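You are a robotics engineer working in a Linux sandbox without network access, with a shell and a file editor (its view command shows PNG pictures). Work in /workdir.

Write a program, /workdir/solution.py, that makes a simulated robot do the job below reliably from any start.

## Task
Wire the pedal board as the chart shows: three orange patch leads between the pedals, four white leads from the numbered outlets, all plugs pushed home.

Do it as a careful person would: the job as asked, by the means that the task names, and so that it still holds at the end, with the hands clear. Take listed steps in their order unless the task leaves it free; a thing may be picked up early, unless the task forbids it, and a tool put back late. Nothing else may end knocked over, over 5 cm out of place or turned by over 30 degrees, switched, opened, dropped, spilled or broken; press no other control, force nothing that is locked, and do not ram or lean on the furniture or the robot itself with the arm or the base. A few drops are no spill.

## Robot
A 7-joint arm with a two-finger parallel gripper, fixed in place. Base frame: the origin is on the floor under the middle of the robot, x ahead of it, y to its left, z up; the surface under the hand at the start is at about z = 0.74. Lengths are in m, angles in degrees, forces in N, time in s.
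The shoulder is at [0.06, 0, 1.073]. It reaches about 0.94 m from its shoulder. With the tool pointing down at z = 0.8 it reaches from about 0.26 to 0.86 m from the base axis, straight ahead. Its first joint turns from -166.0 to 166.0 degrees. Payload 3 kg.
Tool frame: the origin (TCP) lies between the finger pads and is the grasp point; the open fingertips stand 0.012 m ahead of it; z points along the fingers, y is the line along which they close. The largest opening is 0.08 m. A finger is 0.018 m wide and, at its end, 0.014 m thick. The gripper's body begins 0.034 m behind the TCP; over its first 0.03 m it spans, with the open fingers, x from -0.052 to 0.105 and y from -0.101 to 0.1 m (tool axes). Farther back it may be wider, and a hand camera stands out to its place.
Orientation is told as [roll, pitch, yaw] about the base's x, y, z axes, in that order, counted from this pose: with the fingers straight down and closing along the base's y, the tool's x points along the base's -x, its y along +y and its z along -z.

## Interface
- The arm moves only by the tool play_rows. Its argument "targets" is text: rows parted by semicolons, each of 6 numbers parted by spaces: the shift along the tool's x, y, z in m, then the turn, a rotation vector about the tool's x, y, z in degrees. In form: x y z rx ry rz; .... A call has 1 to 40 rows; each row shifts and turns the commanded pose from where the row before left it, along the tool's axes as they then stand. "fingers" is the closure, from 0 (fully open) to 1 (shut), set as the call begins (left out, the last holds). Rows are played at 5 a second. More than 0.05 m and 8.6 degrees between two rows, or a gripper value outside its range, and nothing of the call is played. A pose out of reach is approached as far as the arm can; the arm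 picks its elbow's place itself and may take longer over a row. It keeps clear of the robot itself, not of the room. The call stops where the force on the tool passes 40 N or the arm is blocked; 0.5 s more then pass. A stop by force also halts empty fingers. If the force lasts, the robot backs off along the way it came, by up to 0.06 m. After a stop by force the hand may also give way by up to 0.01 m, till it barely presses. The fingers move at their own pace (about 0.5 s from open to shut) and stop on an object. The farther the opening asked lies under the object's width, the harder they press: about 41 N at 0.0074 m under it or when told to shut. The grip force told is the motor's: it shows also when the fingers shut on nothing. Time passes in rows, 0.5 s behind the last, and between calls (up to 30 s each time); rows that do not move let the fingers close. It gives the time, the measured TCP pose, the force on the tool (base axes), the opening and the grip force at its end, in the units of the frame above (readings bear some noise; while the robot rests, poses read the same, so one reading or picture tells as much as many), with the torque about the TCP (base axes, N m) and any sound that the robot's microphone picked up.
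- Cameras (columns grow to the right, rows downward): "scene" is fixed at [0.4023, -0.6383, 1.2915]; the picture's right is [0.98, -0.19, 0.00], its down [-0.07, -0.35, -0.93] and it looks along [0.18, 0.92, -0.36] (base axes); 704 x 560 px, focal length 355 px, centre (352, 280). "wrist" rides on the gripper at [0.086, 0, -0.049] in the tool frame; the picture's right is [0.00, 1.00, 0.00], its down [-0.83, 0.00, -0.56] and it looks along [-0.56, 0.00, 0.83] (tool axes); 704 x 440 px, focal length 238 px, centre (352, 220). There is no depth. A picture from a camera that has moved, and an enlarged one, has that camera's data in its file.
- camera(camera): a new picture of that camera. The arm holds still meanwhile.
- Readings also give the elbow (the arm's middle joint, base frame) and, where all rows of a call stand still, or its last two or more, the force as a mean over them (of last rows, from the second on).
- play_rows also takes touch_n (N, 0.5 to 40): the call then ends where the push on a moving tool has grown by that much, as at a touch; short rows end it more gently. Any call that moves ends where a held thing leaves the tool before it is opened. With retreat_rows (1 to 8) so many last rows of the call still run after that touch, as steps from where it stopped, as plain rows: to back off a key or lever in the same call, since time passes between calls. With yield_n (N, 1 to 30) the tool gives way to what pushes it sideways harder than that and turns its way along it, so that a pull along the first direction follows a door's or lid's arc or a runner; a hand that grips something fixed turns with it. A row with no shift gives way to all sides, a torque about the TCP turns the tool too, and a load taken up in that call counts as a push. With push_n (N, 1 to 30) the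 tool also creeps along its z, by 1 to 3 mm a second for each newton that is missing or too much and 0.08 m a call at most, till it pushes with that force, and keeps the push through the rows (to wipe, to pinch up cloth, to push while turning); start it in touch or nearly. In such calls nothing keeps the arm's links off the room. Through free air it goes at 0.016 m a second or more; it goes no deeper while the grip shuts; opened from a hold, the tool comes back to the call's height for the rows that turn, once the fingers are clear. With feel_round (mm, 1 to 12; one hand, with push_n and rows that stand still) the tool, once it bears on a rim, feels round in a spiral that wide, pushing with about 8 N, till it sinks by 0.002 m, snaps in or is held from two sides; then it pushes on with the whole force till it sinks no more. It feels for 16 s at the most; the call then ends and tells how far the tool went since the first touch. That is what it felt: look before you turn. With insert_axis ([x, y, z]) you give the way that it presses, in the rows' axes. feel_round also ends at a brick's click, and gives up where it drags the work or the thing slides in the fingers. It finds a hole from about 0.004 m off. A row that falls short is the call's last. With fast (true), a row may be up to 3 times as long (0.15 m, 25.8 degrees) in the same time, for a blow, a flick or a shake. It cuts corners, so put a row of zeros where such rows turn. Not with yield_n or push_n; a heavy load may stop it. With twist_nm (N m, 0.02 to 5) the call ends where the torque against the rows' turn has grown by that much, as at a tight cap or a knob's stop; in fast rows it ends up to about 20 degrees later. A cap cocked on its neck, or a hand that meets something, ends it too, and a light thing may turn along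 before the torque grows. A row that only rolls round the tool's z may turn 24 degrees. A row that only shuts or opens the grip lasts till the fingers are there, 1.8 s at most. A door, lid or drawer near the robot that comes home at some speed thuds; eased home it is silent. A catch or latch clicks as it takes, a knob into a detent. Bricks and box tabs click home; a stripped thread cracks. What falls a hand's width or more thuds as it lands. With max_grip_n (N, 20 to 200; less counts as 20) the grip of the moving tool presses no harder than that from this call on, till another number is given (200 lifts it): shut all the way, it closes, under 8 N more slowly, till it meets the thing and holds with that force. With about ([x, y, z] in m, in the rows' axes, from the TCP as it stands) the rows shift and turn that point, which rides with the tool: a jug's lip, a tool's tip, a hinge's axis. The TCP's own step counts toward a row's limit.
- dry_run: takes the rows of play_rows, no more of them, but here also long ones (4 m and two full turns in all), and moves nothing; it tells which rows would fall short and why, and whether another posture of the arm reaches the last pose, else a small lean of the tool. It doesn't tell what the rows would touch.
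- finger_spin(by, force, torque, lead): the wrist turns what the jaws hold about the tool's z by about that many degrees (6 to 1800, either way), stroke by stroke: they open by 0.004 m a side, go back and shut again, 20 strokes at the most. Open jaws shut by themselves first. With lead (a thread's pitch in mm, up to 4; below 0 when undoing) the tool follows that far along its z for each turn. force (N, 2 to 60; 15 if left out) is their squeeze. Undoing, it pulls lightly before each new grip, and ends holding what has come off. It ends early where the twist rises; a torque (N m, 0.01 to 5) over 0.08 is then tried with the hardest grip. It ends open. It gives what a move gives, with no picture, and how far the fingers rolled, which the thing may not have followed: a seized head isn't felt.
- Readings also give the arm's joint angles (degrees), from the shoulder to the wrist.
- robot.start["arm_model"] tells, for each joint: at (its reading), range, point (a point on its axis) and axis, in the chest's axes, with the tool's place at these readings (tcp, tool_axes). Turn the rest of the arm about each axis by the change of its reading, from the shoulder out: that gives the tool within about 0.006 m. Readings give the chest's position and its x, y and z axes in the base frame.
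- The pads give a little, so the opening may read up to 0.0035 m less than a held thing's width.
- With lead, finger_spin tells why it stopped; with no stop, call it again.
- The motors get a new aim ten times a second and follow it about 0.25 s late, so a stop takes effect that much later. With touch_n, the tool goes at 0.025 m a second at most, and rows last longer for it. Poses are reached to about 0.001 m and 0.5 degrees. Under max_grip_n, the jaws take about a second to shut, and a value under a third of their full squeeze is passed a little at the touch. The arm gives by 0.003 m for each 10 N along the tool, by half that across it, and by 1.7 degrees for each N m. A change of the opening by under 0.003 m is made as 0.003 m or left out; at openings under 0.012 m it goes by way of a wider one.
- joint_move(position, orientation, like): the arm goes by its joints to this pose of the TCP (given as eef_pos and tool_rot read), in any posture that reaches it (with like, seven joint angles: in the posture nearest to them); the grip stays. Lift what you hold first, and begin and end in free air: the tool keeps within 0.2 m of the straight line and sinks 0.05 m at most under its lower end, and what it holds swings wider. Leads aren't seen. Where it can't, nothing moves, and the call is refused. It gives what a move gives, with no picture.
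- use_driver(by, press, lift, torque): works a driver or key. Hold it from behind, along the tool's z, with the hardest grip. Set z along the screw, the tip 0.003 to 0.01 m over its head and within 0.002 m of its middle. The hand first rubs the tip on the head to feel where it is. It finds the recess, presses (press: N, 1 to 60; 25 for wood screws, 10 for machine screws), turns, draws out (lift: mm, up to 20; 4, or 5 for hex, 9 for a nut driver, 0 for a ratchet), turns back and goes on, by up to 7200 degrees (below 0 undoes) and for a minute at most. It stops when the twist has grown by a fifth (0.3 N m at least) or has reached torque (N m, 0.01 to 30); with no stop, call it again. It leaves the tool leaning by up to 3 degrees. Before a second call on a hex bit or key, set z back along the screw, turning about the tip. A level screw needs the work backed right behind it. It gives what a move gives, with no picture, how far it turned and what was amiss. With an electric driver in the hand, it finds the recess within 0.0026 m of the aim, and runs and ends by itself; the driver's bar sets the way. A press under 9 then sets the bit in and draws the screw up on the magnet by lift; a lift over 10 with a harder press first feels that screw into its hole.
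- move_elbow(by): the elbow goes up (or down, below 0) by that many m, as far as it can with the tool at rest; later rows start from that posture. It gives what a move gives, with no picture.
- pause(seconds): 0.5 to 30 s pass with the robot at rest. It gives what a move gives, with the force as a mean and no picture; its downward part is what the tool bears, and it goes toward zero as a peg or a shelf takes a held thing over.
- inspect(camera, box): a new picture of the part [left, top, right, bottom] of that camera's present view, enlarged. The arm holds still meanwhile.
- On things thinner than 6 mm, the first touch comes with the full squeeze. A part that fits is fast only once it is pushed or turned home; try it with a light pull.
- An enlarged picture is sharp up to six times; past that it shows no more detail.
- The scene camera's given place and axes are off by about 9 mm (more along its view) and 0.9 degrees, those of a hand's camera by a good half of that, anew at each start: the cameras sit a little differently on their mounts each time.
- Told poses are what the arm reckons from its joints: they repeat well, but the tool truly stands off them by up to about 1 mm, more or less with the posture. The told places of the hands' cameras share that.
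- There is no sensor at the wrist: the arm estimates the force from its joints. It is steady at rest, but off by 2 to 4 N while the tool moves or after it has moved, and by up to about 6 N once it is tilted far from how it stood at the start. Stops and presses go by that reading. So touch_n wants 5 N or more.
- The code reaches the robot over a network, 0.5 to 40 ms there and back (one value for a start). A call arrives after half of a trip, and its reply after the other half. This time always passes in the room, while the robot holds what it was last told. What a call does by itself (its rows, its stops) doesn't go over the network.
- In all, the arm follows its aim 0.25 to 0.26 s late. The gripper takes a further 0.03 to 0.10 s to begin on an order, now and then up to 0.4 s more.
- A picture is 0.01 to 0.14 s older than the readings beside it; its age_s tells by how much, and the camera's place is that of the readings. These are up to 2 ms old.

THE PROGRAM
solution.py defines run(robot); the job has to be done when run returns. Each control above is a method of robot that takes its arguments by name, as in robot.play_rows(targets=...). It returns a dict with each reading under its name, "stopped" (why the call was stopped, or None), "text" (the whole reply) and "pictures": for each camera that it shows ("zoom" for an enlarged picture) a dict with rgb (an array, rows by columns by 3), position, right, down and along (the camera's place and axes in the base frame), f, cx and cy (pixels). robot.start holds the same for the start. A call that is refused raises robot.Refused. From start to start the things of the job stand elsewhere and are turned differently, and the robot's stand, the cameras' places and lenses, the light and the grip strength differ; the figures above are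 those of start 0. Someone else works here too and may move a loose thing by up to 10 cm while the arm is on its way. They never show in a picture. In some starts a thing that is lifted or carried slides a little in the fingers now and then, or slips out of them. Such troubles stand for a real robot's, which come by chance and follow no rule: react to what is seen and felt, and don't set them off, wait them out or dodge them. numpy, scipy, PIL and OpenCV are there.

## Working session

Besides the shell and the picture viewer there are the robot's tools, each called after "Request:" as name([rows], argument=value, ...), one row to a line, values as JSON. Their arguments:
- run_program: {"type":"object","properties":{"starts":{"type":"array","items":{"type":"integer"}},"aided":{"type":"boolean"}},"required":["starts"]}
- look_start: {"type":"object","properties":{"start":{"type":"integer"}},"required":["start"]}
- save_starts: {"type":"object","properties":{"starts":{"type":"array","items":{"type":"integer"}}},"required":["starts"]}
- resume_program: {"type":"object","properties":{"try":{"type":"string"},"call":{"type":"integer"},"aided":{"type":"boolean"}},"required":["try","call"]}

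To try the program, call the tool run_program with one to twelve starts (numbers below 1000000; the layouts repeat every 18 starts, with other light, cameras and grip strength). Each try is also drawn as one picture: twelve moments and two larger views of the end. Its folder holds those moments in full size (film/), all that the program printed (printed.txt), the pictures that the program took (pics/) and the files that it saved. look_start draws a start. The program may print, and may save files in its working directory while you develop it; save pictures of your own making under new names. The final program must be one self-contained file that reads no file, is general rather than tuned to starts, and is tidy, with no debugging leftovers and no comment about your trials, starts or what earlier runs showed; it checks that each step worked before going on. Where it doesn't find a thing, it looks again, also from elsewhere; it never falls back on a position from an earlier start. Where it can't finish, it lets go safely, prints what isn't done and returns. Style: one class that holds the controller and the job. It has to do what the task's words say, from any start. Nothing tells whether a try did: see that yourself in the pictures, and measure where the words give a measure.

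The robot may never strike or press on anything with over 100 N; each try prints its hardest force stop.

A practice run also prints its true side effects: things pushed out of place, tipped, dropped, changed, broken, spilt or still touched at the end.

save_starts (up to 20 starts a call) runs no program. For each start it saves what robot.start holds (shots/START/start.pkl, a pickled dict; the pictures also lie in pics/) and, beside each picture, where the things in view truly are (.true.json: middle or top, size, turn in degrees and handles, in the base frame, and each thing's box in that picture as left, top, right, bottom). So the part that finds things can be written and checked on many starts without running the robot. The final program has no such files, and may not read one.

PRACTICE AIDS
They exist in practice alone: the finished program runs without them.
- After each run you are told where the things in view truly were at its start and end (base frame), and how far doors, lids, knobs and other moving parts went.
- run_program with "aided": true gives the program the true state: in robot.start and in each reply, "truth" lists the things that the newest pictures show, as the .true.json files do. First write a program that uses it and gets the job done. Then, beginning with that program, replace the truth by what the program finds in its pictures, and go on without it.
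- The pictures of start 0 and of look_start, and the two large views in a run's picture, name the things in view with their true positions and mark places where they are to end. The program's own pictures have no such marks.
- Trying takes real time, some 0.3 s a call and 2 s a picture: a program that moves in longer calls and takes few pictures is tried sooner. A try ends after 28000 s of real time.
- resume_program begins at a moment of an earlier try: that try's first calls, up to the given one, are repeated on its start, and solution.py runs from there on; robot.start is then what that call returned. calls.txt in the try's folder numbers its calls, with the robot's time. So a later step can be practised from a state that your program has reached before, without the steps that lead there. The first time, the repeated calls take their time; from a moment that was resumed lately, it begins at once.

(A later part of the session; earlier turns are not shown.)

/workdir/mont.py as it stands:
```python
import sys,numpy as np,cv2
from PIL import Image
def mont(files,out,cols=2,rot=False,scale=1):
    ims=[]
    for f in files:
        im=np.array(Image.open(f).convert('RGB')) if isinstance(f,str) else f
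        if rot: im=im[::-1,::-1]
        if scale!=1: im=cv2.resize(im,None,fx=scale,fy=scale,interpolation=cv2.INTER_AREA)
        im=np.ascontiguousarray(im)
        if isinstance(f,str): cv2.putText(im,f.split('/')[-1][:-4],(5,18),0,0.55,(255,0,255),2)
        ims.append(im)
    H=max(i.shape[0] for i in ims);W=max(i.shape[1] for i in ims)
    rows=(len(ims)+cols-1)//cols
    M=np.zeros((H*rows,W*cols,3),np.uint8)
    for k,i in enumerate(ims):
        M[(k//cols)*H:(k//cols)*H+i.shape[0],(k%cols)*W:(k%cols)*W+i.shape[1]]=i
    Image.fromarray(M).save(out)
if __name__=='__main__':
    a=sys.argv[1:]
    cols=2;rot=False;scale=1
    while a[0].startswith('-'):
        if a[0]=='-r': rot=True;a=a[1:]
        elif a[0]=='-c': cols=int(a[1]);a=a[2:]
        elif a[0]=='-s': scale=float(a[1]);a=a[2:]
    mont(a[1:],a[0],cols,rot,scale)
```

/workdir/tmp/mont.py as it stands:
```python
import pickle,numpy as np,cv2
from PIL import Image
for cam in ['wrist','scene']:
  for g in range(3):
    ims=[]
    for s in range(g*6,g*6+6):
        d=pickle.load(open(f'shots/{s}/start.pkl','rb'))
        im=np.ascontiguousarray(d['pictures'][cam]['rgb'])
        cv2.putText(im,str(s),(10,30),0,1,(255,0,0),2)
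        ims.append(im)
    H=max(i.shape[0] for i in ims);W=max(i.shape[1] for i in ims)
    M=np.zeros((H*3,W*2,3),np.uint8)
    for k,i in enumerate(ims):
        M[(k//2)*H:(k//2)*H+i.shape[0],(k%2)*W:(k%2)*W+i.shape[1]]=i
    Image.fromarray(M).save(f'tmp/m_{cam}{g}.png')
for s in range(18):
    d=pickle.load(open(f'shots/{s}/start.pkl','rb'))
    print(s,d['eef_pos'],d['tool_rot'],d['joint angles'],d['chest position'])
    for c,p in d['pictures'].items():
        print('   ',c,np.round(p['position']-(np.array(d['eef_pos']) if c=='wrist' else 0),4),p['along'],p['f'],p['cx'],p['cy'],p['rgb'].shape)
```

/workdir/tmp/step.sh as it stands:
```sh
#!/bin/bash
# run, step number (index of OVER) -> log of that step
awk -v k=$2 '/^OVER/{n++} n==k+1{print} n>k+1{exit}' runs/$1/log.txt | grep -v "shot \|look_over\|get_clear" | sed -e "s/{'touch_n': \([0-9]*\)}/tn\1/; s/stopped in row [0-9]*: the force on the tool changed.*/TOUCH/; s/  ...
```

Request:
run_program(starts=[105,106,107,108,109,110,111,112,113,114,115,116])

```text
start 105: the program ran to its end; ended at 28 s after 26 calls; force stops 0; side effects: none; picture: runs/020_start105/film.png
truly, at the start (base frame, m): power lead middle [0.07, 0.658, 0.742]; power plug middle [0.126, 0.757, 0.745], turned 140.0 degrees; power plug middle [0.158, 0.73, 0.745], turned 140.0 degrees; patch lead middle [0.029, 0.522, 0.743]; patch plug middle [0.115, 0.61, 0.746], turned 126.0 degrees; patch plug middle [0.14, 0.577, 0.746], turned 126.0 degrees; power lead middle [0.203, 0.563, 0.742]; power plug middle [0.209, 0.677, 0.745], turned 166.0 degrees; power plug middle [0.25, 0.667, 0.745], turned 166.0 degrees; patch lead middle [0.174, 0.449, 0.744]; patch plug middle [0.256, 0.542, 0.747], turned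 129.0 degrees; patch plug middle [0.282, 0.508, 0.746], turned 129.0 degrees; power lead middle [0.284, 0.464, 0.742]; power plug middle [0.349, 0.56, 0.745], turned 130.0 degrees; power plug middle [0.376, 0.528, 0.745], turned 130.0 degrees; patch lead middle [0.32, 0.314, 0.744]
truly, at the end (base frame, m): power lead middle [0.07, 0.658, 0.742]; power plug middle [0.126, 0.757, 0.745], turned 140.0 degrees; power plug middle [0.158, 0.73, 0.745], turned 140.0 degrees; patch lead middle [0.029, 0.522, 0.743]; patch plug middle [0.115, 0.61, 0.746], turned 126.0 degrees; patch plug middle [0.14, 0.577, 0.746], turned 126.0 degrees; power lead middle [0.203, 0.563, 0.742]; power plug middle [0.209, 0.677, 0.745], turned 166.0 degrees; power plug middle [0.25, 0.667, 0.745], turned 166.0 degrees; patch lead middle [0.174, 0.449, 0.744]; patch plug middle [0.256, 0.542, 0.747], turned 129.0 degrees; patch plug middle [0.282, 0.508, 0.746], turned 129.0 degrees; power lead middle [0.284, 0.464, 0.742]; power plug middle [0.349, 0.56, 0.745], turned 130.0 degrees; power plug middle [0.376, 0.528, 0.745], turned 130.0 degrees; patch lead middle [0.32, 0.314, 0.744]
Not done: the pedal board was not found. home 0 traced 0 setbacks 0

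start 106: the program ran to its end; ended at 940 s after 605 calls; force stops 2, the hardest at 40 N; side effects: none; picture: runs/020_start106/film.png
truly, at the start (base frame, m): power lead middle [0.084, 0.624, 0.742]; power plug middle [0.136, 0.725, 0.745], turned 142.0 degrees; power plug middle [0.169, 0.699, 0.745], turned 142.0 degrees; patch lead middle [0.122, 0.541, 0.743]; patch plug middle [0.18, 0.649, 0.746], turned 142.0 degrees; patch plug middle [0.213, 0.624, 0.746], turned 142.0 degrees; power lead middle [0.144, 0.463, 0.742]; power plug middle [0.201, 0.562, 0.745], turned 139.0 degrees; power plug middle [0.232, 0.535, 0.745], turned 139.0 degrees; patch lead middle [0.244, 0.413, 0.743]; patch plug middle [0.302, 0.522, 0.746], turned 142.0 degrees; patch plug middle [0.335, 0.496, 0.746], turned 142.0 degrees; power lead middle [0.316, 0.343, 0.742]; power plug middle [0.352, 0.451, 0.745], turned 151.0 degrees; power plug middle [0.389, 0.43, 0.745], turned 151.0 degrees; patch lead middle [0.36, 0.262, 0.743]
truly, at the end (base frame, m): power lead middle [0.206, 0.58, 0.772]; power plug middle [0.192, 0.727, 0.785], turned 137.0 degrees; power plug middle [0.353, 0.572, 0.784], turned 135.0 degrees; patch lead middle [0.157, 0.607, 0.763]; patch plug middle [0.222, 0.71, 0.784], turned 135.0 degrees; patch plug middle [0.252, 0.681, 0.784], turned 136.0 degrees; power lead middle [0.22, 0.551, 0.764]; power plug middle [0.27, 0.653, 0.784], turned 134.0 degrees; power plug middle [0.328, 0.596, 0.784], turned 135.0 degrees; patch lead middle [0.295, 0.487, 0.767]; patch plug middle [0.299, 0.635, 0.784], turned 136.0 degrees; patch plug middle [0.44, 0.496, 0.784], turned 135.0 degrees; power lead middle [0.357, 0.415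, 0.761]; power plug middle [0.401, 0.525, 0.784], turned 136.0 degrees; power plug middle [0.458, 0.467, 0.784], turned 136.0 degrees; patch lead middle [0.4, 0.387, 0.768]
All plugs are home. home 14 traced 6 setbacks 9

start 107: the program ran to its end; ended at 892 s after 544 calls; force stops 0; side effects: none; picture: runs/020_start107/film.png
truly, at the start (base frame, m): power lead middle [0.17, 0.595, 0.742]; power plug middle [0.264, 0.66, 0.745], turned 114.0 degrees; power plug middle [0.281, 0.622, 0.745], turned 114.0 degrees; patch lead middle [0.278, 0.514, 0.743]; patch plug middle [0.36, 0.607, 0.746], turned 130.0 degrees; patch plug middle [0.386, 0.574, 0.746], turned 128.0 degrees; power lead middle [0.356, 0.495, 0.742]; power plug middle [0.447, 0.565, 0.745], turned 117.0 degrees; power plug middle [0.465, 0.527, 0.745], turned 115.0 degrees; patch lead middle [0.416, 0.362, 0.743]; patch plug middle [0.479, 0.468, 0.746], turned 140.0 degrees; patch plug middle [0.511, 0.441, 0.746], turned 140.0 degrees; power lead middle [0.508, 0.346, 0.742]; power plug middle [0.601, 0.412, 0.745], turned 114.0 degrees; power plug middle [0.619, 0.374, 0.745], turned 114.0 degrees; patch lead middle [0.434, 0.246, 0.743]
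truly, at the end (base frame, m): power lead middle [0.42, 0.525, 0.764]; power plug middle [0.473, 0.63, 0.784], turned 132.0 degrees; power plug middle [0.527, 0.569, 0.784], turned 132.0 degrees; patch lead middle [0.355, 0.594, 0.764]; patch plug middle [0.428, 0.69, 0.784], turned 132.0 degrees; patch plug middle [0.457, 0.66, 0.784], turned 132.0 degrees; power lead middle [0.405, 0.563, 0.768]; power plug middle [0.401, 0.71, 0.784], turned 133.0 degrees; power plug middle [0.55, 0.545, 0.784], turned 131.0 degrees; patch lead middle [0.488, 0.463, 0.764]; patch plug middle [0.501, 0.61, 0.784], turned 132.0 degrees; patch plug middle [0.633, 0.463, 0.784], turned 131.0 degrees; power lead middle [0.544, 0.389, 0.76]; power plug middle [0.595, 0.494, 0.784], turned 132.0 degrees; power plug middle [0.649, 0.433, 0.784], turned 132.0 degrees; patch lead middle [0.594, 0.328, 0.78]
All plugs are home. home 14 traced 7 setbacks 8

start 108: the program ran to its end; ended at 609 s after 413 calls; force stops 0; side effects: none; picture: runs/020_start108/film.png
truly, at the start (base frame, m): power lead middle [0.075, 0.468, 0.742]; power plug middle [0.14, 0.562, 0.745], turned 135.0 degrees; power plug middle [0.169, 0.532, 0.745], turned 135.0 degrees; patch lead middle [0.136, 0.497, 0.744]; patch plug middle [0.216, 0.591, 0.746], turned 131.0 degrees; patch plug middle [0.242, 0.56, 0.746], turned 129.0 degrees; power lead middle [0.201, 0.424, 0.742]; power plug middle [0.269, 0.52, 0.745], turned 142.0 degrees; power plug middle [0.287, 0.49, 0.745], turned 136.0 degrees; patch lead middle [0.269, 0.395, 0.743]; patch plug middle [0.353, 0.485, 0.746], turned 128.0 degrees; patch plug middle [0.379, 0.452, 0.746], turned 126.0 degrees; power lead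 middle [0.34, 0.313, 0.742]; power plug middle [0.405, 0.407, 0.745], turned 134.0 degrees; power plug middle [0.435, 0.377, 0.745], turned 134.0 degrees; patch lead middle [0.431, 0.245, 0.743]
truly, at the end (base frame, m): power lead middle [0.268, 0.517, 0.786]; power plug middle [0.249, 0.662, 0.784], turned 139.0 degrees; power plug middle [0.417, 0.516, 0.784], turned 138.0 degrees; patch lead middle [0.217, 0.542, 0.765]; patch plug middle [0.279, 0.647, 0.784], turned 139.0 degrees; patch plug middle [0.31, 0.618, 0.784], turned 139.0 degrees; power lead middle [0.282, 0.501, 0.774]; power plug middle [0.331, 0.591, 0.784], turned 139.0 degrees; power plug middle [0.391, 0.538, 0.784], turned 139.0 degrees; patch lead middle [0.365, 0.427, 0.767]; patch plug middle [0.361, 0.575, 0.784], turned 139.0 degrees; patch plug middle [0.509, 0.445, 0.784], turned 138.0 degrees; power lead middle [0.425, 0.364, 0.762]; power plug middle [0.469, 0.471, 0.784], turned 139.0 degrees; power plug middle [0.529, 0.418, 0.784], turned 139.0 degrees; patch lead middle [0.497, 0.297, 0.765]
All plugs are home. home 14 traced 7 setbacks 1

start 109: the program ran to its end; ended at 575 s after 402 calls; force stops 0; side effects: none; picture: runs/020_start109/film.png
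truly, at the start (base frame, m): power lead middle [-0.024, 0.652, 0.742]; power plug middle [0.049, 0.74, 0.745], turned 130.0 degrees; power plug middle [0.076, 0.708, 0.745], turned 130.0 degrees; patch lead middle [0.094, 0.557, 0.743]; patch plug middle [0.152, 0.666, 0.746], turned 143.0 degrees; patch plug middle [0.185, 0.64, 0.746], turned 143.0 degrees; power lead middle [0.148, 0.524, 0.742]; power plug middle [0.212, 0.618, 0.745], turned 135.0 degrees; power plug middle [0.242, 0.588, 0.745], turned 135.0 degrees; patch lead middle [0.201, 0.46, 0.743]; patch plug middle [0.265, 0.566, 0.746], turned 139.0 degrees; patch plug middle [0.297, 0.539, 0.746], turned 139.0 degrees; power lead middle [0.255, 0.385, 0.742]; power plug middle [0.32, 0.479, 0.745], turned 134.0 degrees; power plug middle [0.35, 0.449, 0.745], turned 134.0 degrees; patch lead middle [0.321, 0.324, 0.743]
truly, at the end (base frame, m): power lead middle [0.177, 0.642, 0.767]; power plug middle [0.176, 0.79, 0.784], turned 131.0 degrees; power plug middle [0.322, 0.622, 0.784], turned 131.0 degrees; patch lead middle [0.126, 0.677, 0.765]; patch plug middle [0.203, 0.77, 0.784], turned 131.0 degrees; patch plug middle [0.231, 0.738, 0.784], turned 131.0 degrees; power lead middle [0.194, 0.604, 0.761]; power plug middle [0.247, 0.708, 0.784], turned 131.0 degrees; power plug middle [0.3, 0.648, 0.784], turned 131.0 degrees; patch lead middle [0.259, 0.542, 0.765]; patch plug middle [0.274, 0.688, 0.784], turned 132.0 degrees; patch plug middle [0.404, 0.54, 0.784], turned 131.0 degrees; power lead middle [0.312, 0.469, 0.761]; power plug middle [0.367, 0.571, 0.784], turned 131.0 degrees; power plug middle [0.421, 0.51, 0.784], turned 131.0 degrees; patch lead middle [0.356, 0.433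, 0.768]
All plugs are home. home 14 traced 7 setbacks 2

start 110: the program ran to its end; ended at 606 s after 398 calls; force stops 0; side effects: none; picture: runs/020_start110/film.png
truly, at the start (base frame, m): power lead middle [0.061, 0.696, 0.742]; power plug middle [0.124, 0.791, 0.745], turned 136.0 degrees; power plug middle [0.154, 0.762, 0.745], turned 136.0 degrees; patch lead middle [0.12, 0.558, 0.743]; patch plug middle [0.153, 0.677, 0.746], turned 155.0 degrees; patch plug middle [0.191, 0.658, 0.746], turned 155.0 degrees; power lead middle [0.194, 0.554, 0.742]; power plug middle [0.248, 0.655, 0.745], turned 141.0 degrees; power plug middle [0.28, 0.628, 0.745], turned 141.0 degrees; patch lead middle [0.211, 0.478, 0.743]; patch plug middle [0.28, 0.58, 0.746], turned 136.0 degrees; patch plug middle [0.311, 0.551, 0.746], turned 136.0 degrees; power lead middle [0.309, 0.432, 0.742]; power plug middle [0.381, 0.521, 0.745], turned 130.0 degrees; power plug middle [0.408, 0.489, 0.745], turned 130.0 degrees; patch lead middle [0.337, 0.36, 0.743]
truly, at the end (base frame, m): power lead middle [0.248, 0.607, 0.766]; power plug middle [0.29, 0.716, 0.784], turned 138.0 degrees; power plug middle [0.35, 0.662, 0.784], turned 138.0 degrees; patch lead middle [0.173, 0.67, 0.764]; patch plug middle [0.238, 0.771, 0.784], turned 138.0 degrees; patch plug middle [0.27, 0.744, 0.784], turned 138.0 degrees; power lead middle [0.267, 0.676, 0.78]; power plug middle [0.21, 0.788, 0.784], turned 139.0 degrees; power plug middle [0.375, 0.639, 0.784], turned 138.0 degrees; patch lead middle [0.32, 0.554, 0.765]; patch plug middle [0.319, 0.699, 0.784], turned 139.0 degrees; patch plug middle [0.466, 0.567, 0.784], turned 138.0 degrees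; power lead middle [0.419, 0.471, 0.768]; power plug middle [0.401, 0.616, 0.784], turned 139.0 degrees; power plug middle [0.565, 0.467, 0.784], turned 137.0 degrees; patch lead middle [0.449, 0.421, 0.764]
All plugs are home. home 14 traced 7 setbacks 0

start 111: the program ran to its end; ended at 498 s after 357 calls; force stops 2, the hardest at 40 N; side effects: none; picture: runs/020_start111/film.png
truly, at the start (base frame, m): power lead middle [0.085, 0.568, 0.742]; power plug middle [0.131, 0.673, 0.745], turned 146.0 degrees; power plug middle [0.165, 0.649, 0.745], turned 146.0 degrees; patch lead middle [0.173, 0.522, 0.743]; patch plug middle [0.251, 0.618, 0.746], turned 131.0 degrees; patch plug middle [0.279, 0.586, 0.746], turned 131.0 degrees; power lead middle [0.227, 0.457, 0.742]; power plug middle [0.29, 0.553, 0.745], turned 136.0 degrees; power plug middle [0.32, 0.523, 0.745], turned 136.0 degrees; patch lead middle [0.294, 0.348, 0.745]; patch plug middle [0.324, 0.466, 0.746], turned 157.0 degrees; patch plug middle [0.357, 0.455, 0.747], turned 155.0 degrees; power lead middle [0.34, 0.355, 0.742]; power plug middle [0.424, 0.435, 0.745], turned 124.0 degrees; power plug middle [0.443, 0.398, 0.745], turned 125.0 degrees; patch lead middle [0.37, 0.223, 0.743]
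truly, at the end (base frame, m): power lead middle [0.286, 0.502, 0.765]; power plug middle [0.333, 0.61, 0.784], turned 134.0 degrees; power plug middle [0.39, 0.551, 0.784], turned 134.0 degrees; patch lead middle [0.217, 0.569, 0.764]; patch plug middle [0.287, 0.669, 0.784], turned 134.0 degrees; patch plug middle [0.316, 0.638, 0.784], turned 134.0 degrees; power lead middle [0.267, 0.54, 0.768]; power plug middle [0.259, 0.687, 0.784], turned 135.0 degrees; power plug middle [0.413, 0.527, 0.784], turned 133.0 degrees; patch lead middle [0.353, 0.445, 0.765]; patch plug middle [0.362, 0.591, 0.784], turned 134.0 degrees; patch plug middle [0.499, 0.449, 0.784], turned 134.0 degrees; power lead middle [0.408, 0.375, 0.762]; power plug middle [0.46, 0.478, 0.784], turned 134.0 degrees; power plug middle [0.516, 0.419, 0.784], turned 134.0 degrees; patch lead middle [0.472, 0.303, 0.764]
All plugs are home. home 14 traced 7 setbacks 0

start 112: the program ran to its end; ended at 1207 s after 727 calls; force stops 1, the hardest at 40 N; side effects: none; picture: runs/020_start112/film.png
truly, at the start (base frame, m): power lead middle [0.087, 0.551, 0.742]; power plug middle [0.136, 0.654, 0.745], turned 144.0 degrees; power plug middle [0.17, 0.629, 0.745], turned 144.0 degrees; patch lead middle [0.128, 0.453, 0.743]; patch plug middle [0.189, 0.56, 0.746], turned 141.0 degrees; patch plug middle [0.221, 0.534, 0.746], turned 141.0 degrees; power lead middle [0.163, 0.376, 0.742]; power plug middle [0.221, 0.475, 0.745], turned 139.0 degrees; power plug middle [0.252, 0.447, 0.745], turned 139.0 degrees; patch lead middle [0.262, 0.361, 0.744]; patch plug middle [0.324, 0.468, 0.746], turned 141.0 degrees; patch plug middle [0.356, 0.441, 0.746], turned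 142.0 degrees; power lead middle [0.229, 0.292, 0.743]; power plug middle [0.32, 0.358, 0.746], turned 115.0 degrees; power plug middle [0.339, 0.324, 0.745], turned 117.0 degrees; patch lead middle [0.355, 0.249, 0.743]
truly, at the end (base frame, m): power lead middle [0.214, 0.541, 0.766]; power plug middle [0.209, 0.686, 0.784], turned 134.0 degrees; power plug middle [0.36, 0.524, 0.784], turned 131.0 degrees; patch lead middle [0.163, 0.57, 0.764]; patch plug middle [0.236, 0.667, 0.784], turned 133.0 degrees; patch plug middle [0.264, 0.636, 0.784], turned 133.0 degrees; power lead middle [0.224, 0.521, 0.776]; power plug middle [0.282, 0.608, 0.784], turned 133.0 degrees; power plug middle [0.338, 0.548, 0.784], turned 134.0 degrees; patch lead middle [0.298, 0.445, 0.764]; patch plug middle [0.31, 0.588, 0.784], turned 134.0 degrees; patch plug middle [0.444, 0.443, 0.784], turned 133.0 degrees; power lead middle [0.385, 0.366, 0.767]; power plug middle [0.383, 0.498, 0.784], turned 133.0 degrees; power plug middle [0.536, 0.336, 0.784], turned 133.0 degrees; patch lead middle [0.418, 0.298, 0.764]
All plugs are home. home 14 traced 7 setbacks 15

start 113: the program ran to its end; ended at 720 s after 446 calls; force stops 0; side effects: none; picture: runs/020_start113/film.png
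truly, at the start (base frame, m): power lead middle [0.106, 0.61, 0.742]; power plug middle [0.192, 0.685, 0.745], turned 120.0 degrees; power plug middle [0.214, 0.649, 0.745], turned 120.0 degrees; patch lead middle [0.201, 0.569, 0.743]; patch plug middle [0.28, 0.664, 0.746], turned 130.0 degrees; patch plug middle [0.307, 0.632, 0.746], turned 130.0 degrees; power lead middle [0.298, 0.534, 0.742]; power plug middle [0.36, 0.63, 0.745], turned 136.0 degrees; power plug middle [0.39, 0.601, 0.745], turned 136.0 degrees; patch lead middle [0.313, 0.447, 0.743]; patch plug middle [0.386, 0.547, 0.746], turned 134.0 degrees; patch plug middle [0.415, 0.517, 0.746], turned 134.0 degrees; power lead middle [0.538, 0.33, 0.744]; power plug middle [0.545, 0.441, 0.745], turned 161.0 degrees; power plug middle [0.589, 0.435, 0.745], turned 164.0 degrees; patch lead middle [0.345, 0.328, 0.743]
truly, at the end (base frame, m): power lead middle [0.334, 0.603, 0.771]; power plug middle [0.322, 0.751, 0.784], turned 136.0 degrees; power plug middle [0.48, 0.594, 0.784], turned 135.0 degrees; patch lead middle [0.283, 0.632, 0.764]; patch plug middle [0.351, 0.733, 0.784], turned 135.0 degrees; patch plug middle [0.381, 0.703, 0.784], turned 135.0 degrees; power lead middle [0.35, 0.569, 0.763]; power plug middle [0.399, 0.674, 0.784], turned 135.0 degrees; power plug middle [0.456, 0.617, 0.784], turned 135.0 degrees; patch lead middle [0.546, 0.37, 0.765]; patch plug middle [0.615, 0.47, 0.784], turned 135.0 degrees; patch plug middle [0.644, 0.441, 0.784], turned 135.0 degrees; power lead middle [0.476, 0.444, 0.76]; power plug middle [0.528, 0.544, 0.784], turned 135.0 degrees; power plug middle [0.585, 0.488, 0.784], turned 135.0 degrees; patch lead middle [0.42, 0.51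, 0.769]
All plugs are home. home 14 traced 7 setbacks 3

start 114: the program ran to its end; ended at 337 s after 199 calls; force stops 0; side effects: none; picture: runs/020_start114/film.png
truly, at the start (base frame, m): power lead middle [0.087, 0.583, 0.742]; power plug middle [0.106, 0.695, 0.745], turned 157.0 degrees; power plug middle [0.145, 0.68, 0.745], turned 156.0 degrees; patch lead middle [0.123, 0.578, 0.746]; patch plug middle [0.204, 0.672, 0.746], turned 131.0 degrees; patch plug middle [0.229, 0.64, 0.746], turned 129.0 degrees; power lead middle [0.242, 0.526, 0.742]; power plug middle [0.277, 0.635, 0.745], turned 151.0 degrees; power plug middle [0.314, 0.615, 0.745], turned 151.0 degrees; patch lead middle [0.238, 0.454, 0.745]; patch plug middle [0.322, 0.544, 0.747], turned 131.0 degrees; patch plug middle [0.345, 0.513, 0.746], turned 127.0 degrees; power lead middle [0.302, 0.384, 0.742]; power plug middle [0.368, 0.476, 0.745], turned 134.0 degrees; power plug middle [0.397, 0.446, 0.745], turned 134.0 degrees; patch lead middle [0.396, 0.265, 0.743]
truly, at the end (base frame, m): power lead middle [0.084, 0.585, 0.742]; power plug middle [0.106, 0.696, 0.745], turned 158.0 degrees; power plug middle [0.145, 0.681, 0.745], turned 152.0 degrees; patch lead middle [0.136, 0.721, 0.767]; patch plug middle [0.24, 0.782, 0.786], turned 111.0 degrees; patch plug middle [0.256, 0.743, 0.786], turned 110.0 degrees; power lead middle [0.179, 0.615, 0.754]; power plug middle [0.259, 0.709, 0.786], turned 110.0 degrees; power plug middle [0.287, 0.63, 0.745], turned 126.0 degrees; patch lead middle [0.226, 0.452, 0.748]; patch plug middle [0.306, 0.545, 0.746], turned 132.0 degrees; patch plug middle [0.331, 0.516, 0.746], turned 131.0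 degrees; power lead middle [0.277, 0.373, 0.743]; power plug middle [0.348, 0.467, 0.745], turned 134.0 degrees; power plug middle [0.357, 0.443, 0.745], turned 143.0 degrees; patch lead middle [0.207, 0.412, 0.781]
Not done: the pedal board was lost from view. home 6 traced 2 setbacks 2

start 115: the program ran to its end; ended at 929 s after 547 calls; force stops 1, the hardest at 40 N; side effects: none; picture: runs/020_start115/film.png
truly, at the start (base frame, m): power lead middle [0.602, 0.278, 0.742]; power plug middle [0.712, 0.307, 0.745], turned 94.0 degrees; power plug middle [0.715, 0.266, 0.745], turned 94.0 degrees; patch lead middle [0.511, 0.258, 0.744]; patch plug middle [0.633, 0.273, 0.746], turned 87.0 degrees; patch plug middle [0.632, 0.231, 0.746], turned 87.0 degrees; power lead middle [0.627, 0.194, 0.742]; power plug middle [0.741, 0.203, 0.745], turned 84.0 degrees; power plug middle [0.737, 0.161, 0.745], turned 84.0 degrees; patch lead middle [0.542, 0.077, 0.744]; patch plug middle [0.663, 0.101, 0.746], turned 92.0 degrees; patch plug middle [0.664, 0.059, 0.746], turned 91.0 degrees; power lead middle [0.605, 0.038, 0.742]; power plug middle [0.716, 0.013, 0.745], turned 66.0 degrees; power plug middle [0.699, -0.026, 0.745], turned 66.0 degrees; patch lead middle [0.599, -0.11, 0.743]
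truly, at the end (base frame, m): power lead middle [0.676, 0.17, 0.768]; power plug middle [0.769, 0.281, 0.784], turned 92.0 degrees; power plug middle [0.774, 0.058, 0.784], turned 90.0 degrees; patch lead middle [0.667, 0.22, 0.766]; patch plug middle [0.778, 0.206, 0.784], turned 91.0 degrees; patch plug middle [0.776, 0.248, 0.784], turned 91.0 degrees; power lead middle [0.666, 0.118, 0.763]; power plug middle [0.772, 0.173, 0.784], turned 91.0 degrees; power plug middle [0.773, 0.092, 0.784], turned 91.0 degrees; patch lead middle [0.674, 0.039, 0.765]; patch plug middle [0.78, 0.14, 0.784], turned 92.0 degrees; patch plug middle [0.784, -0.058, 0.784], turned 91.0 degrees; power lead middle [0.673, -0.078, 0.762]; power plug middle [0.775, -0.01, 0.784], turned 92.0 degrees; power plug middle [0.777, -0.091, 0.784], turned 92.0 degrees; patch lead middle [0.666, -0.148, 0.765]
All plugs are home. home 14 traced 7 setbacks 4

start 116: the program ran to its end; ended at 905 s after 520 calls; force stops 0; side effects: none; picture: runs/020_start116/film.png
truly, at the start (base frame, m): power lead middle [0.035, 0.504, 0.742]; power plug middle [0.089, 0.605, 0.745], turned 142.0 degrees; power plug middle [0.121, 0.579, 0.745], turned 142.0 degrees; patch lead middle [0.059, 0.462, 0.745]; patch plug middle [0.155, 0.538, 0.746], turned 121.0 degrees; patch plug middle [0.174, 0.505, 0.746], turned 119.0 degrees; power lead middle [0.237, 0.415, 0.742]; power plug middle [0.275, 0.522, 0.745], turned 150.0 degrees; power plug middle [0.311, 0.502, 0.745], turned 150.0 degrees; patch lead middle [0.203, 0.333, 0.744]; patch plug middle [0.288, 0.423, 0.746], turned 130.0 degrees; patch plug middle [0.312, 0.391, 0.746], turned 127.0 degrees; power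 lead middle [0.3, 0.345, 0.742]; power plug middle [0.385, 0.425, 0.745], turned 115.0 degrees; power plug middle [0.403, 0.387, 0.745], turned 115.0 degrees; patch lead middle [0.382, 0.228, 0.743]
truly, at the end (base frame, m): power lead middle [0.226, 0.499, 0.762]; power plug middle [0.277, 0.604, 0.784], turned 132.0 degrees; power plug middle [0.332, 0.545, 0.784], turned 132.0 degrees; patch lead middle [0.157, 0.57, 0.764]; patch plug middle [0.232, 0.664, 0.784], turned 132.0 degrees; patch plug middle [0.261, 0.634, 0.784], turned 132.0 degrees; power lead middle [0.209, 0.538, 0.766]; power plug middle [0.205, 0.684, 0.784], turned 133.0 degrees; power plug middle [0.354, 0.519, 0.784], turned 131.0 degrees; patch lead middle [0.292, 0.438, 0.767]; patch plug middle [0.304, 0.584, 0.784], turned 132.0 degrees; patch plug middle [0.438, 0.439, 0.784], turned 132.0 degrees; power lead middle [0.356, 0.358, 0.762]; power plug middle [0.401, 0.469, 0.784], turned 132.0 degrees; power plug middle [0.455, 0.409, 0.784], turned 132.0 degrees; patch lead middle [0.425, 0.278, 0.775]
All plugs are home. home 14 traced 7 setbacks 7
```

```bash
cd /workdir; python3 tmp/brief.py '020_*'; cat runs/020_start105/log.txt | cut -c1-200; ls runs/020_start105 runs/020_start105/pics
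```

```text
105 
106 #0:12 #1tug13(7)T #2:9 #3:11 #4:13 #5:14 #6:8h pull8 #10:8(6) #11:10h #12:5 #13:6(4) #14tug4(7) #15:4 #16:7 #17:3e #18:2(6) #19:1(6)ctX #20tug1(7) #21tug1(9) #22tug1(11) #23:1(7)e SEATST DONE14
107 #0:9 #1:11 #2:3 #3:2 #4:7 #5:1 #6:10e #7:5 #8:6 #9:4 #10:8 #11:14 #12:13 #13tug12(7)T #14:12etX #15tug12(9)HHHHHH #16:12(6)tX #17tug12(11) #18:12(12)tX #19tug12(13) #20:12(11)h SEATST DONE14
108 #0:13h #1:12 #2:9 #3:11 #4:8e #5:14 #6:10 #7:5 #8:6 #9:4 #10:3 #11:2 #12tug7(5) #13:7 #14:1 SEATST DONE14
109 #0:13 #1:12 #2:2 #3:3 #4:6 #5:4 #6:14 #7:9 #8:11 #9:10e #10:5 #11:8 #14:7 #15:1 SEATST DONE14
110 #0:7 #1:1 #2:2 #3:3 #4:12 #5:13 #6:8 #7:14 #8:5 #9:10 #10:6hh BOARD #11:9 #12:11 #13:4 SEATST DONE14
111 #0:3 #1:2 #2:7 #3:1 #4:12 #5:13 #6:9 #7:11 #8:5 #9:10 #10:8 #11:14 #12:6 #13:4 SEATST DONE14
112 #0:13 #1:12 #2:2 #3:3h #4:4 #5:6 #6:10 #7:5 #8:14 #9:8etX #10:7e #11:8(6)etX #12:1 #13:9 #14tug8(7) #15:8(8)etX #16:11 #17tug8(9) #18:8(8)etX #19:8(10)etX #20tug8(11) #21:8(7)etX #22:8(10)etX #23tug8(13) #24:8(6)etX #25:8(10)etX #26lay8(14) pull14 #27:8(6)etX #28:8(10)e #29:14 SEATST DONE14
113 #0:9 #1:11 #2tug8(5) #3:8 #4:14 #5:13 #6:12 #7:4 #8:6 #9tug10(5) #10:3 #11:2 #12tug5(5) #13:7 #14:1 #15:5 #16:10(5) SEATST DONE14
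114 #0:4 #1:3 #2:2 #3:9 #4:11 #5:13 #6:12(4)ptX #7tug12(7) BOARD BOARD BOARD BOARDT DONE6
115 #0:11 #1:9 #2:8 #3:14 #4:13h #5:12e #6:6 #7:4 #8:5e #9:10 #10:1 #11:3dX #12:7(5)e #13:2 #14tug3(7) #15tug3(9)H #16:3(8)edX #17:3(9) SEATST DONE14
116 #0:2 #1:3 #2:12 #3:13(6)tX #4tug13(7) #5:8 #6:13(5) #7:7 #8:1 #9tug6(5) #10:6(4) #11:4 #12:9 #13:14(6)eptX #14tug14(7)L #15tug11(7) #16:11e #17tug14(9)HHHHHH #18:14(6) #19:10 #20:5 SEATST DONE14
    [survey_board] t4 n10 at [  -1.1 -108.9  322.5] err [-1.1 -0.3  0.1] 0.2 F [ 0. -1. -3.] gap 20.0 q4 91 r7
    shot 0 survey_board
    [survey_board] t7 n6 at [  -0.2 -179.5  170. ] err [-0.2  0.5  0. ] 0.3 F [-2. -4. -0.] gap 79.6 q4 143 r5
    shot 1 survey_board
    [survey_board] t8 n2 at [   0.3 -159.3  149.7] err [ 0.3  0.7 -0.3] 0.3 F [-1. -4. -0.] gap 79.6 q4 139 r3
    shot 2 survey_board
    [survey_board] t10 n3 at [   0.1 -199.1  199.9] err [ 0.1  0.9 -0.1] 0.2 F [-0. -1. -2.] gap 79.6 q4 146 r3
    shot 3 survey_board
SURVEY False [358.98 610.81 740.   314.92] [0. 0. 0.] [0. 0. 0.]
    [survey_board] t13 n6 at [   0.3 -108.3  321.9] err [ 0.3  0.3 -0.5] 0.2 F [-3. -1. -0.] gap 20.0 q4 92 r6
    shot 4 survey_board
    [survey_board] t15 n6 at [  -0.2 -179.7  170.4] err [-0.2  0.3  0.4] 0.2 F [-2. -4.  0.] gap 80.1 q4 143 r5
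    shot 5 survey_board
    [survey_board] t17 n2 at [   0.2 -160.1  149.7] err [ 0.2 -0.1 -0.3] 0.2 F [-2. -3.  0.] gap 80.1 q4 140 r3
    shot 6 survey_board
    [survey_board] t18 n3 at [   0.2 -199.4  199.9] err [ 0.2  0.6 -0.1] 0.2 F [-4. -2.  0.] gap 80.1 q4 146 r3
    shot 7 survey_board
SURVEY False [362.28 608.7  740.   675.04] [0. 0. 0.] [0. 0. 0.]
    [survey_board] t21 n6 at [   0.4 -107.9  322.7] err [0.4 0.7 0.3] 0.2 F [-1. -1. -1.] gap 20.0 q4 91 r5
    shot 8 survey_board
    [survey_board] t23 n6 at [  -0.5 -179.6  170.4] err [-0.5  0.4  0.4] 0.1 F [-1. -3.  0.] gap 80.1 q4 143 r4
    shot 9 survey_board
    [survey_board] t25 n2 at [   0.4 -159.9  150.3] err [0.4 0.1 0.3] 0.1 F [-1. -3.  0.] gap 80.1 q4 139 r3
    shot 10 survey_board
    [survey_board] t26 n3 at [   0.  -199.6  200. ] err [ 0.   0.4 -0. ] 0.2 F [-3.  0. -1.] gap 80.1 q4 146 r3
    shot 11 survey_board
SURVEY False [ 360.34  610.05  740.   1034.92] [0. 0. 0.] [0. 0. 0.]
    [let_go] t28 n1 at [   0.1 -199.5  200. ] err [0.1 0.5 0. ] 0.2 F [-3.  0. -1.] gap 80.1 q4 146 r2
    [rise] t28 n2 at [  -0.4 -200.3  220.2] err [-0.4 -0.3  0.2] 0.1 F [-3. -2. -1.] gap 80.1 q4 146 r2
DONE 0 0 {}
runs/020_start105:
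calls.txt
film
film.png
log.txt
pics
printed.txt
s000.pkl
s001.pkl
s002.pkl
s003.pkl
s004.pkl
s005.pkl
s006.pkl
s007.pkl
s008.pkl
s009.pkl
s010.pkl
s011.pkl
solution.py

runs/020_start105/pics:
000_scene.json
000_scene.png
000_wrist.json
000_wrist.png
002_wrist.json
002_wrist.png
005_wrist.json
005_wrist.png
007_wrist.json
007_wrist.png
009_wrist.json
009_wrist.png
012_wrist.json
012_wrist.png
014_wrist.json
014_wrist.png
016_wrist.json
016_wrist.png
019_wrist.json
019_wrist.png
021_wrist.json
021_wrist.png
024_wrist.json
024_wrist.png
026_wrist.json
026_wrist.png
028_wrist.json
028_wrist.png
```

View /workdir/runs/020_start105/film.png

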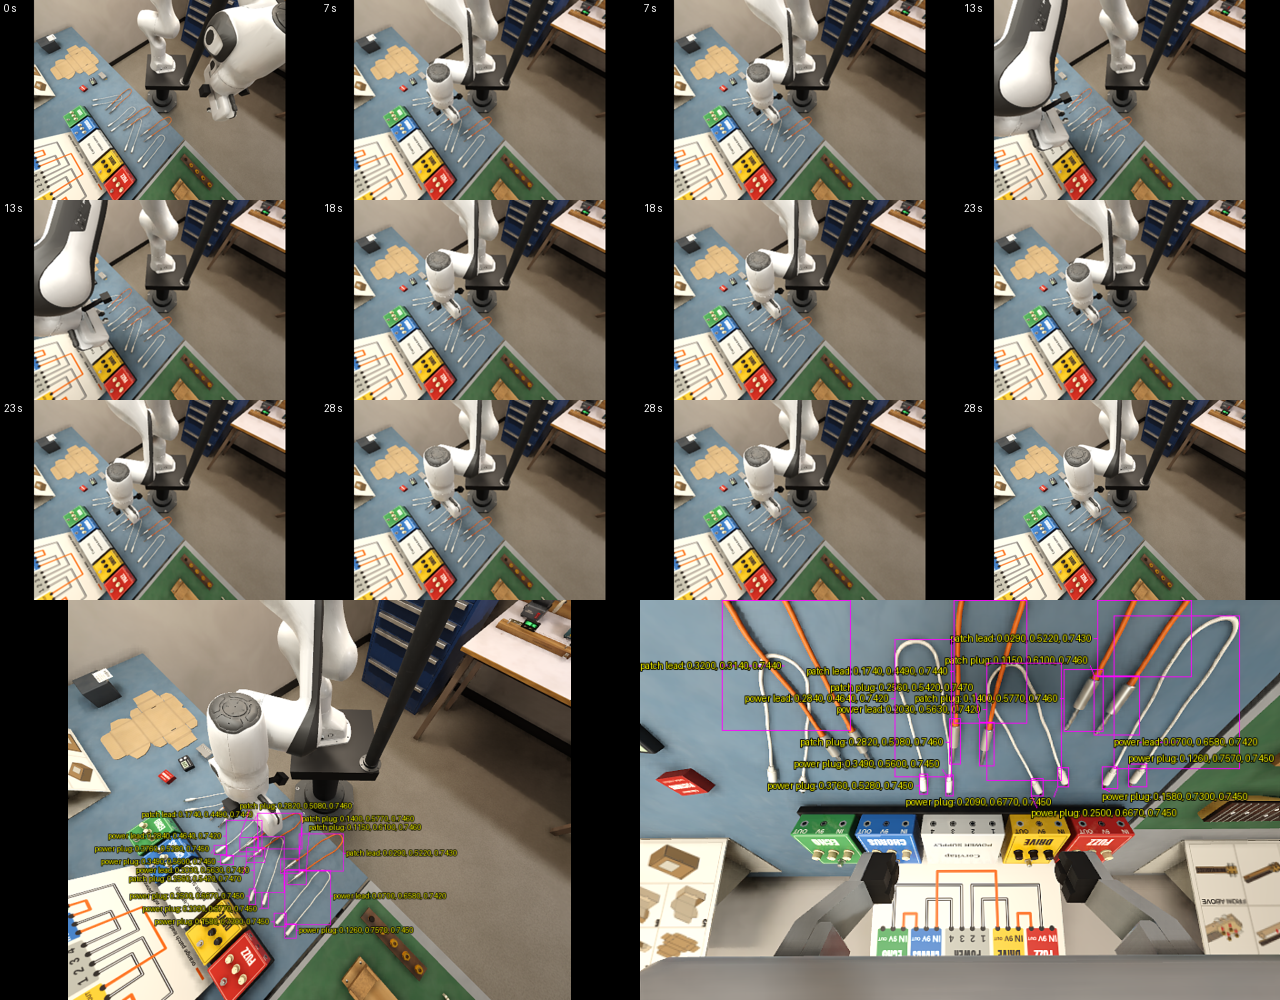

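View /workdir/runs/020_start114/film.png

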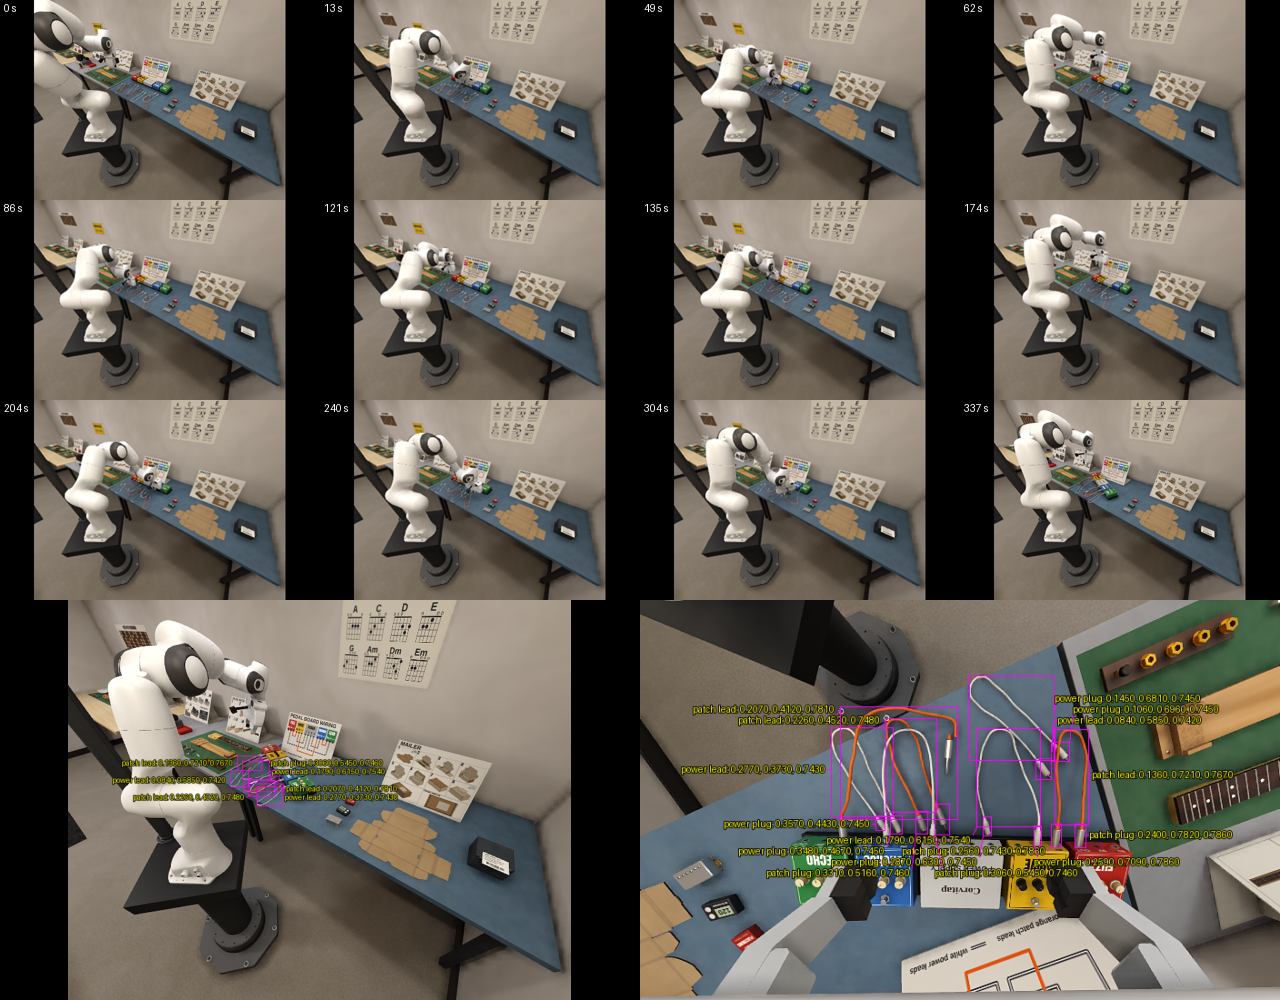

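```bash
cd /workdir && tmp/step.sh 020_start114 6 | cut -c1-220; tmp/step.sh 020_start114 7 | cut -c1-220
```

```text
OVER s50 pa(-57,-114,6.5|-7 m0.96)-pa(-18,-120,6.5|-7 m0.96):7 pa(118,-162,6.5|51 m0.86)-S13:6 po(-316,-150,5.5|25 m0.98)-po(-278,-134,5.5|24 m0.98):8
STEP take pa(118,-162,6.5|51 m0.86) -> 12 cost 4.0 s53 cpu 6.8
 [look_close] t278 n6 at [118.2 -92.4 130.5] err [ 0.1 -0.3 0.1] 0.2 F [-0. -1. 2.] gap 17.7
 close pa(117,-162,6.5|52 m0.89)
 plan cost 6.5 lean 0 skew 0 slide 26 open 13 back 51
 [take] t281 n8 at [ 118.9 -162.8 77.2] err [ 0.4 0.6 -0.1] 0.2 F [-1. -1. 0.] gap 12.7
 lying pa(112,-158,4.7|50,1 m0.45)
 plan None
 take None gap 12.7
RESULT 12 False t 281 real 1047
OVER s56 pa(-57,-114,6.5|-6 m0.96)-pa(-18,-120,6.5|-7 m0.69):7 pa(117,-162,6.5|51 m0.87)-S13:6 po(26,-119,5.5|-1 m0.95)-po(68,-120,5.5|-0 m0.96):9 po(
STEP tug pa(117,-162,6.5|51 m0.87) -> 12 cost 7.0 s59 cpu 10.4
 tug cost 1.4 from [ 143. -180. 12.] 61 to [ 181. -284. 12.] 28
 [tug] t304 n11 at [ 145.1 -180.1 72.2] err [ 1.7 0.4 -0.1] 0.2 F [ 1. -2. 1.] gap 12.7
 [land] t305 n2 at [ 143.2 -180.8 36.3] err [-0.3 -0.3 -0. ] 0.2 F [-1. -1. 1.] gap 12.7
 [land] t307 n1 at [ 143.6 -181.1 12.8] err [ 0.1 -0.6 0.5] 0.1 F [-1. -3. 1.] gap 12.7 tn9
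 [tug] t308 n1 at [ 143.7 -181. 12.7] err [ 0.2 -0.5 0.4] 0.2 F [-1. -2. 2.] gap 4.7
 [tug] t313 n5 at [ 180.8 -284. 23. ] err [-0.3 -0.2 0.7] 0.2 F [-3. -2. 0.] gap 4.7 tn7
 [tug] t314 n1 at [ 180.6 -283.7 16.4] err [-0.5 0.2 0.1] 0.2 F [-1. -0. 0.] gap 4.7
 [tug] t315 n1 at [ 180.6 -283.7 16.4] err [-0.5 0.2 0.1] 0.2 F [-1. -0. 0.] gap 13.8
 [rise] t319 n2 at [ 181.3 -284.1 100.4] err [ 0.2 -0.2 0.4] 0.2 F [-1. -1. -2.] gap 13.8 tn6
 [rise] t320 n2 at [ 181.3 -284. 100.3] err [ 0.2 -0.1 0.3] 0.2 F [-1. -1. -2.] gap 13.8
BOARD moved None [-20.64 0.98 0. -4.45]
BOARD moved None [-20.83 5.03 0. -4.55]
BOARD moved None [-36.78 0.82 0. -7.68]
BOARD moved None [-28.33 4.34 0. -5.79]
```

```bash
cd /workdir && cat off.py; cat tmp/v.py; python3 tmp/v.py 0.9 2 020_start105:0,1,2,3
```

```text
import sys; sys.path.insert(0,'/workdir')
from devjob import *
from mont import mont
from PIL import Image
import glob,os
_start=pickle.load(open('/workdir/shots/0/start.pkl','rb'))
class Off(PedalBoardJob):
    harm=8
    def say(s,*a): print(*a)
def load(run,i,cls=Off):
    f=glob.glob(f'/workdir/runs/*{run}/s{i:03d}.pkl'); f.sort()
    rec=pickle.load(open(f[-1],'rb'))
    j=cls(Record(start=_start)); j.board=rec['board']; j.mount=rec['mount']; j.reading=rec['reading']; j.aim=j.measured_in_base()
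    j.__dict__.update(pickle.loads(rec['state']))
    j.who=rec['who']
    return j,j.view_of(rec['picture'])
def ortho(v,z=0.004,cell=0.001,box=(-.38,.38,-.38,0.0),im=None):
    return rectify(v,v.rgb if im is None else im,np.array([box[0],box[3],z]),cell*ALONG,-cell*INTO,(int((box[1]-box[0])/cell),int((box[3]-box[2])/cell)))
def draw_plug(j,v,im,kind,at,axis,held=False,col=(0,255,0),scale=1):
    pts,_,_=j.outline(kind,held); s=unit(np.cross(axis,v.at-at)); F=np.stack([axis,np.cross(s,axis),s])
    for p in project(v,at+pts@F): cv2.circle(im,(int(round(((p[0]+.5)*scale-.5)*16)),int(round(((p[1]+.5)*scale-.5)*16))),20,col,-1,cv2.LINE_AA,4)
def held_pose(j,h):
    p,R=j.pose(); a=np.radians(h.lean); return p+R@h.at,R@np.array([-np.cos(a),np.radians(getattr(h,'skew',0)),np.sin(a)])
def axis_of(pl):
    a=np.radians(pl.pitch); return direction(np.float64(pl.heading))*np.cos(a)+UP*np.sin(a)
def crop(im,c,w,h):
    return cv2.getRectSubPix(im,(w,h),(float(c[0]),float(c[1])))
def show(b,plugs=(),scale=1,txt=True):
    im=np.clip((b.image-8)*120/np.median(b.image[...,2]),0,255).astype(np.uint8)
    if scale!=1: im=cv2.resize(im,None,fx=scale,fy=scale)
    px=lambda p: tuple(int(round(t)) for t in (p[:2]-b.corner[:2])*[1,-1]/b.cell*scale)
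    for k,p in enumerate(plugs):
        g=PLUGS[p.kind]; d=direction(np.float64(p.heading)); c=(255,0,255) if p.kind=='patch' else (0,200,0)
        cv2.line(im,px(p.at),px(p.at+g.tip*d),c,1); cv2.circle(im,px(p.at),2,c,-1)
        if txt: cv2.putText(im,'%s'%(getattr(p,'label',None) or '%.2f'%p.match),px(p.at+[0.006,0,0]),0,0.4,(255,255,0),1)
    return im
def truth_plugs(j,run,i):
    f=sorted(glob.glob(f'/workdir/runs/*{run}/s{i:03d}.pkl'))[-1]; rec=pickle.load(open(f,'rb'))
    return [(t['name'].split()[0],j.to_board(np.array(t['centre']),np.eye(3))[0],wrap(t['yaw']-180-j.board[3]),t.get('tilt')) for t in rec.get('truth',[]) if 'plug' in t['name']]
import sys; sys.path.insert(0,'/workdir')
from off import *
# usage: v.py scale cols run:i,j ...
sc=float(sys.argv[1]); cols=int(sys.argv[2]); ims=[]
for a in sys.argv[3:]:
    run,ks=a.split(':')
    for k in eval('['+ks+']'):
        j,v=load(run,k); im=cv2.resize(v.rgb,None,fx=sc*704/v.rgb.shape[1],fy=sc*704/v.rgb.shape[1],interpolation=cv2.INTER_AREA)
        cv2.putText(im,'%s s%d %s'%(run[9:],k,j.who),(4,im.shape[0]-6),0,0.45,(255,255,0),1); ims.append(im)
mont(ims,'/workdir/tmp/a.png',cols)
```

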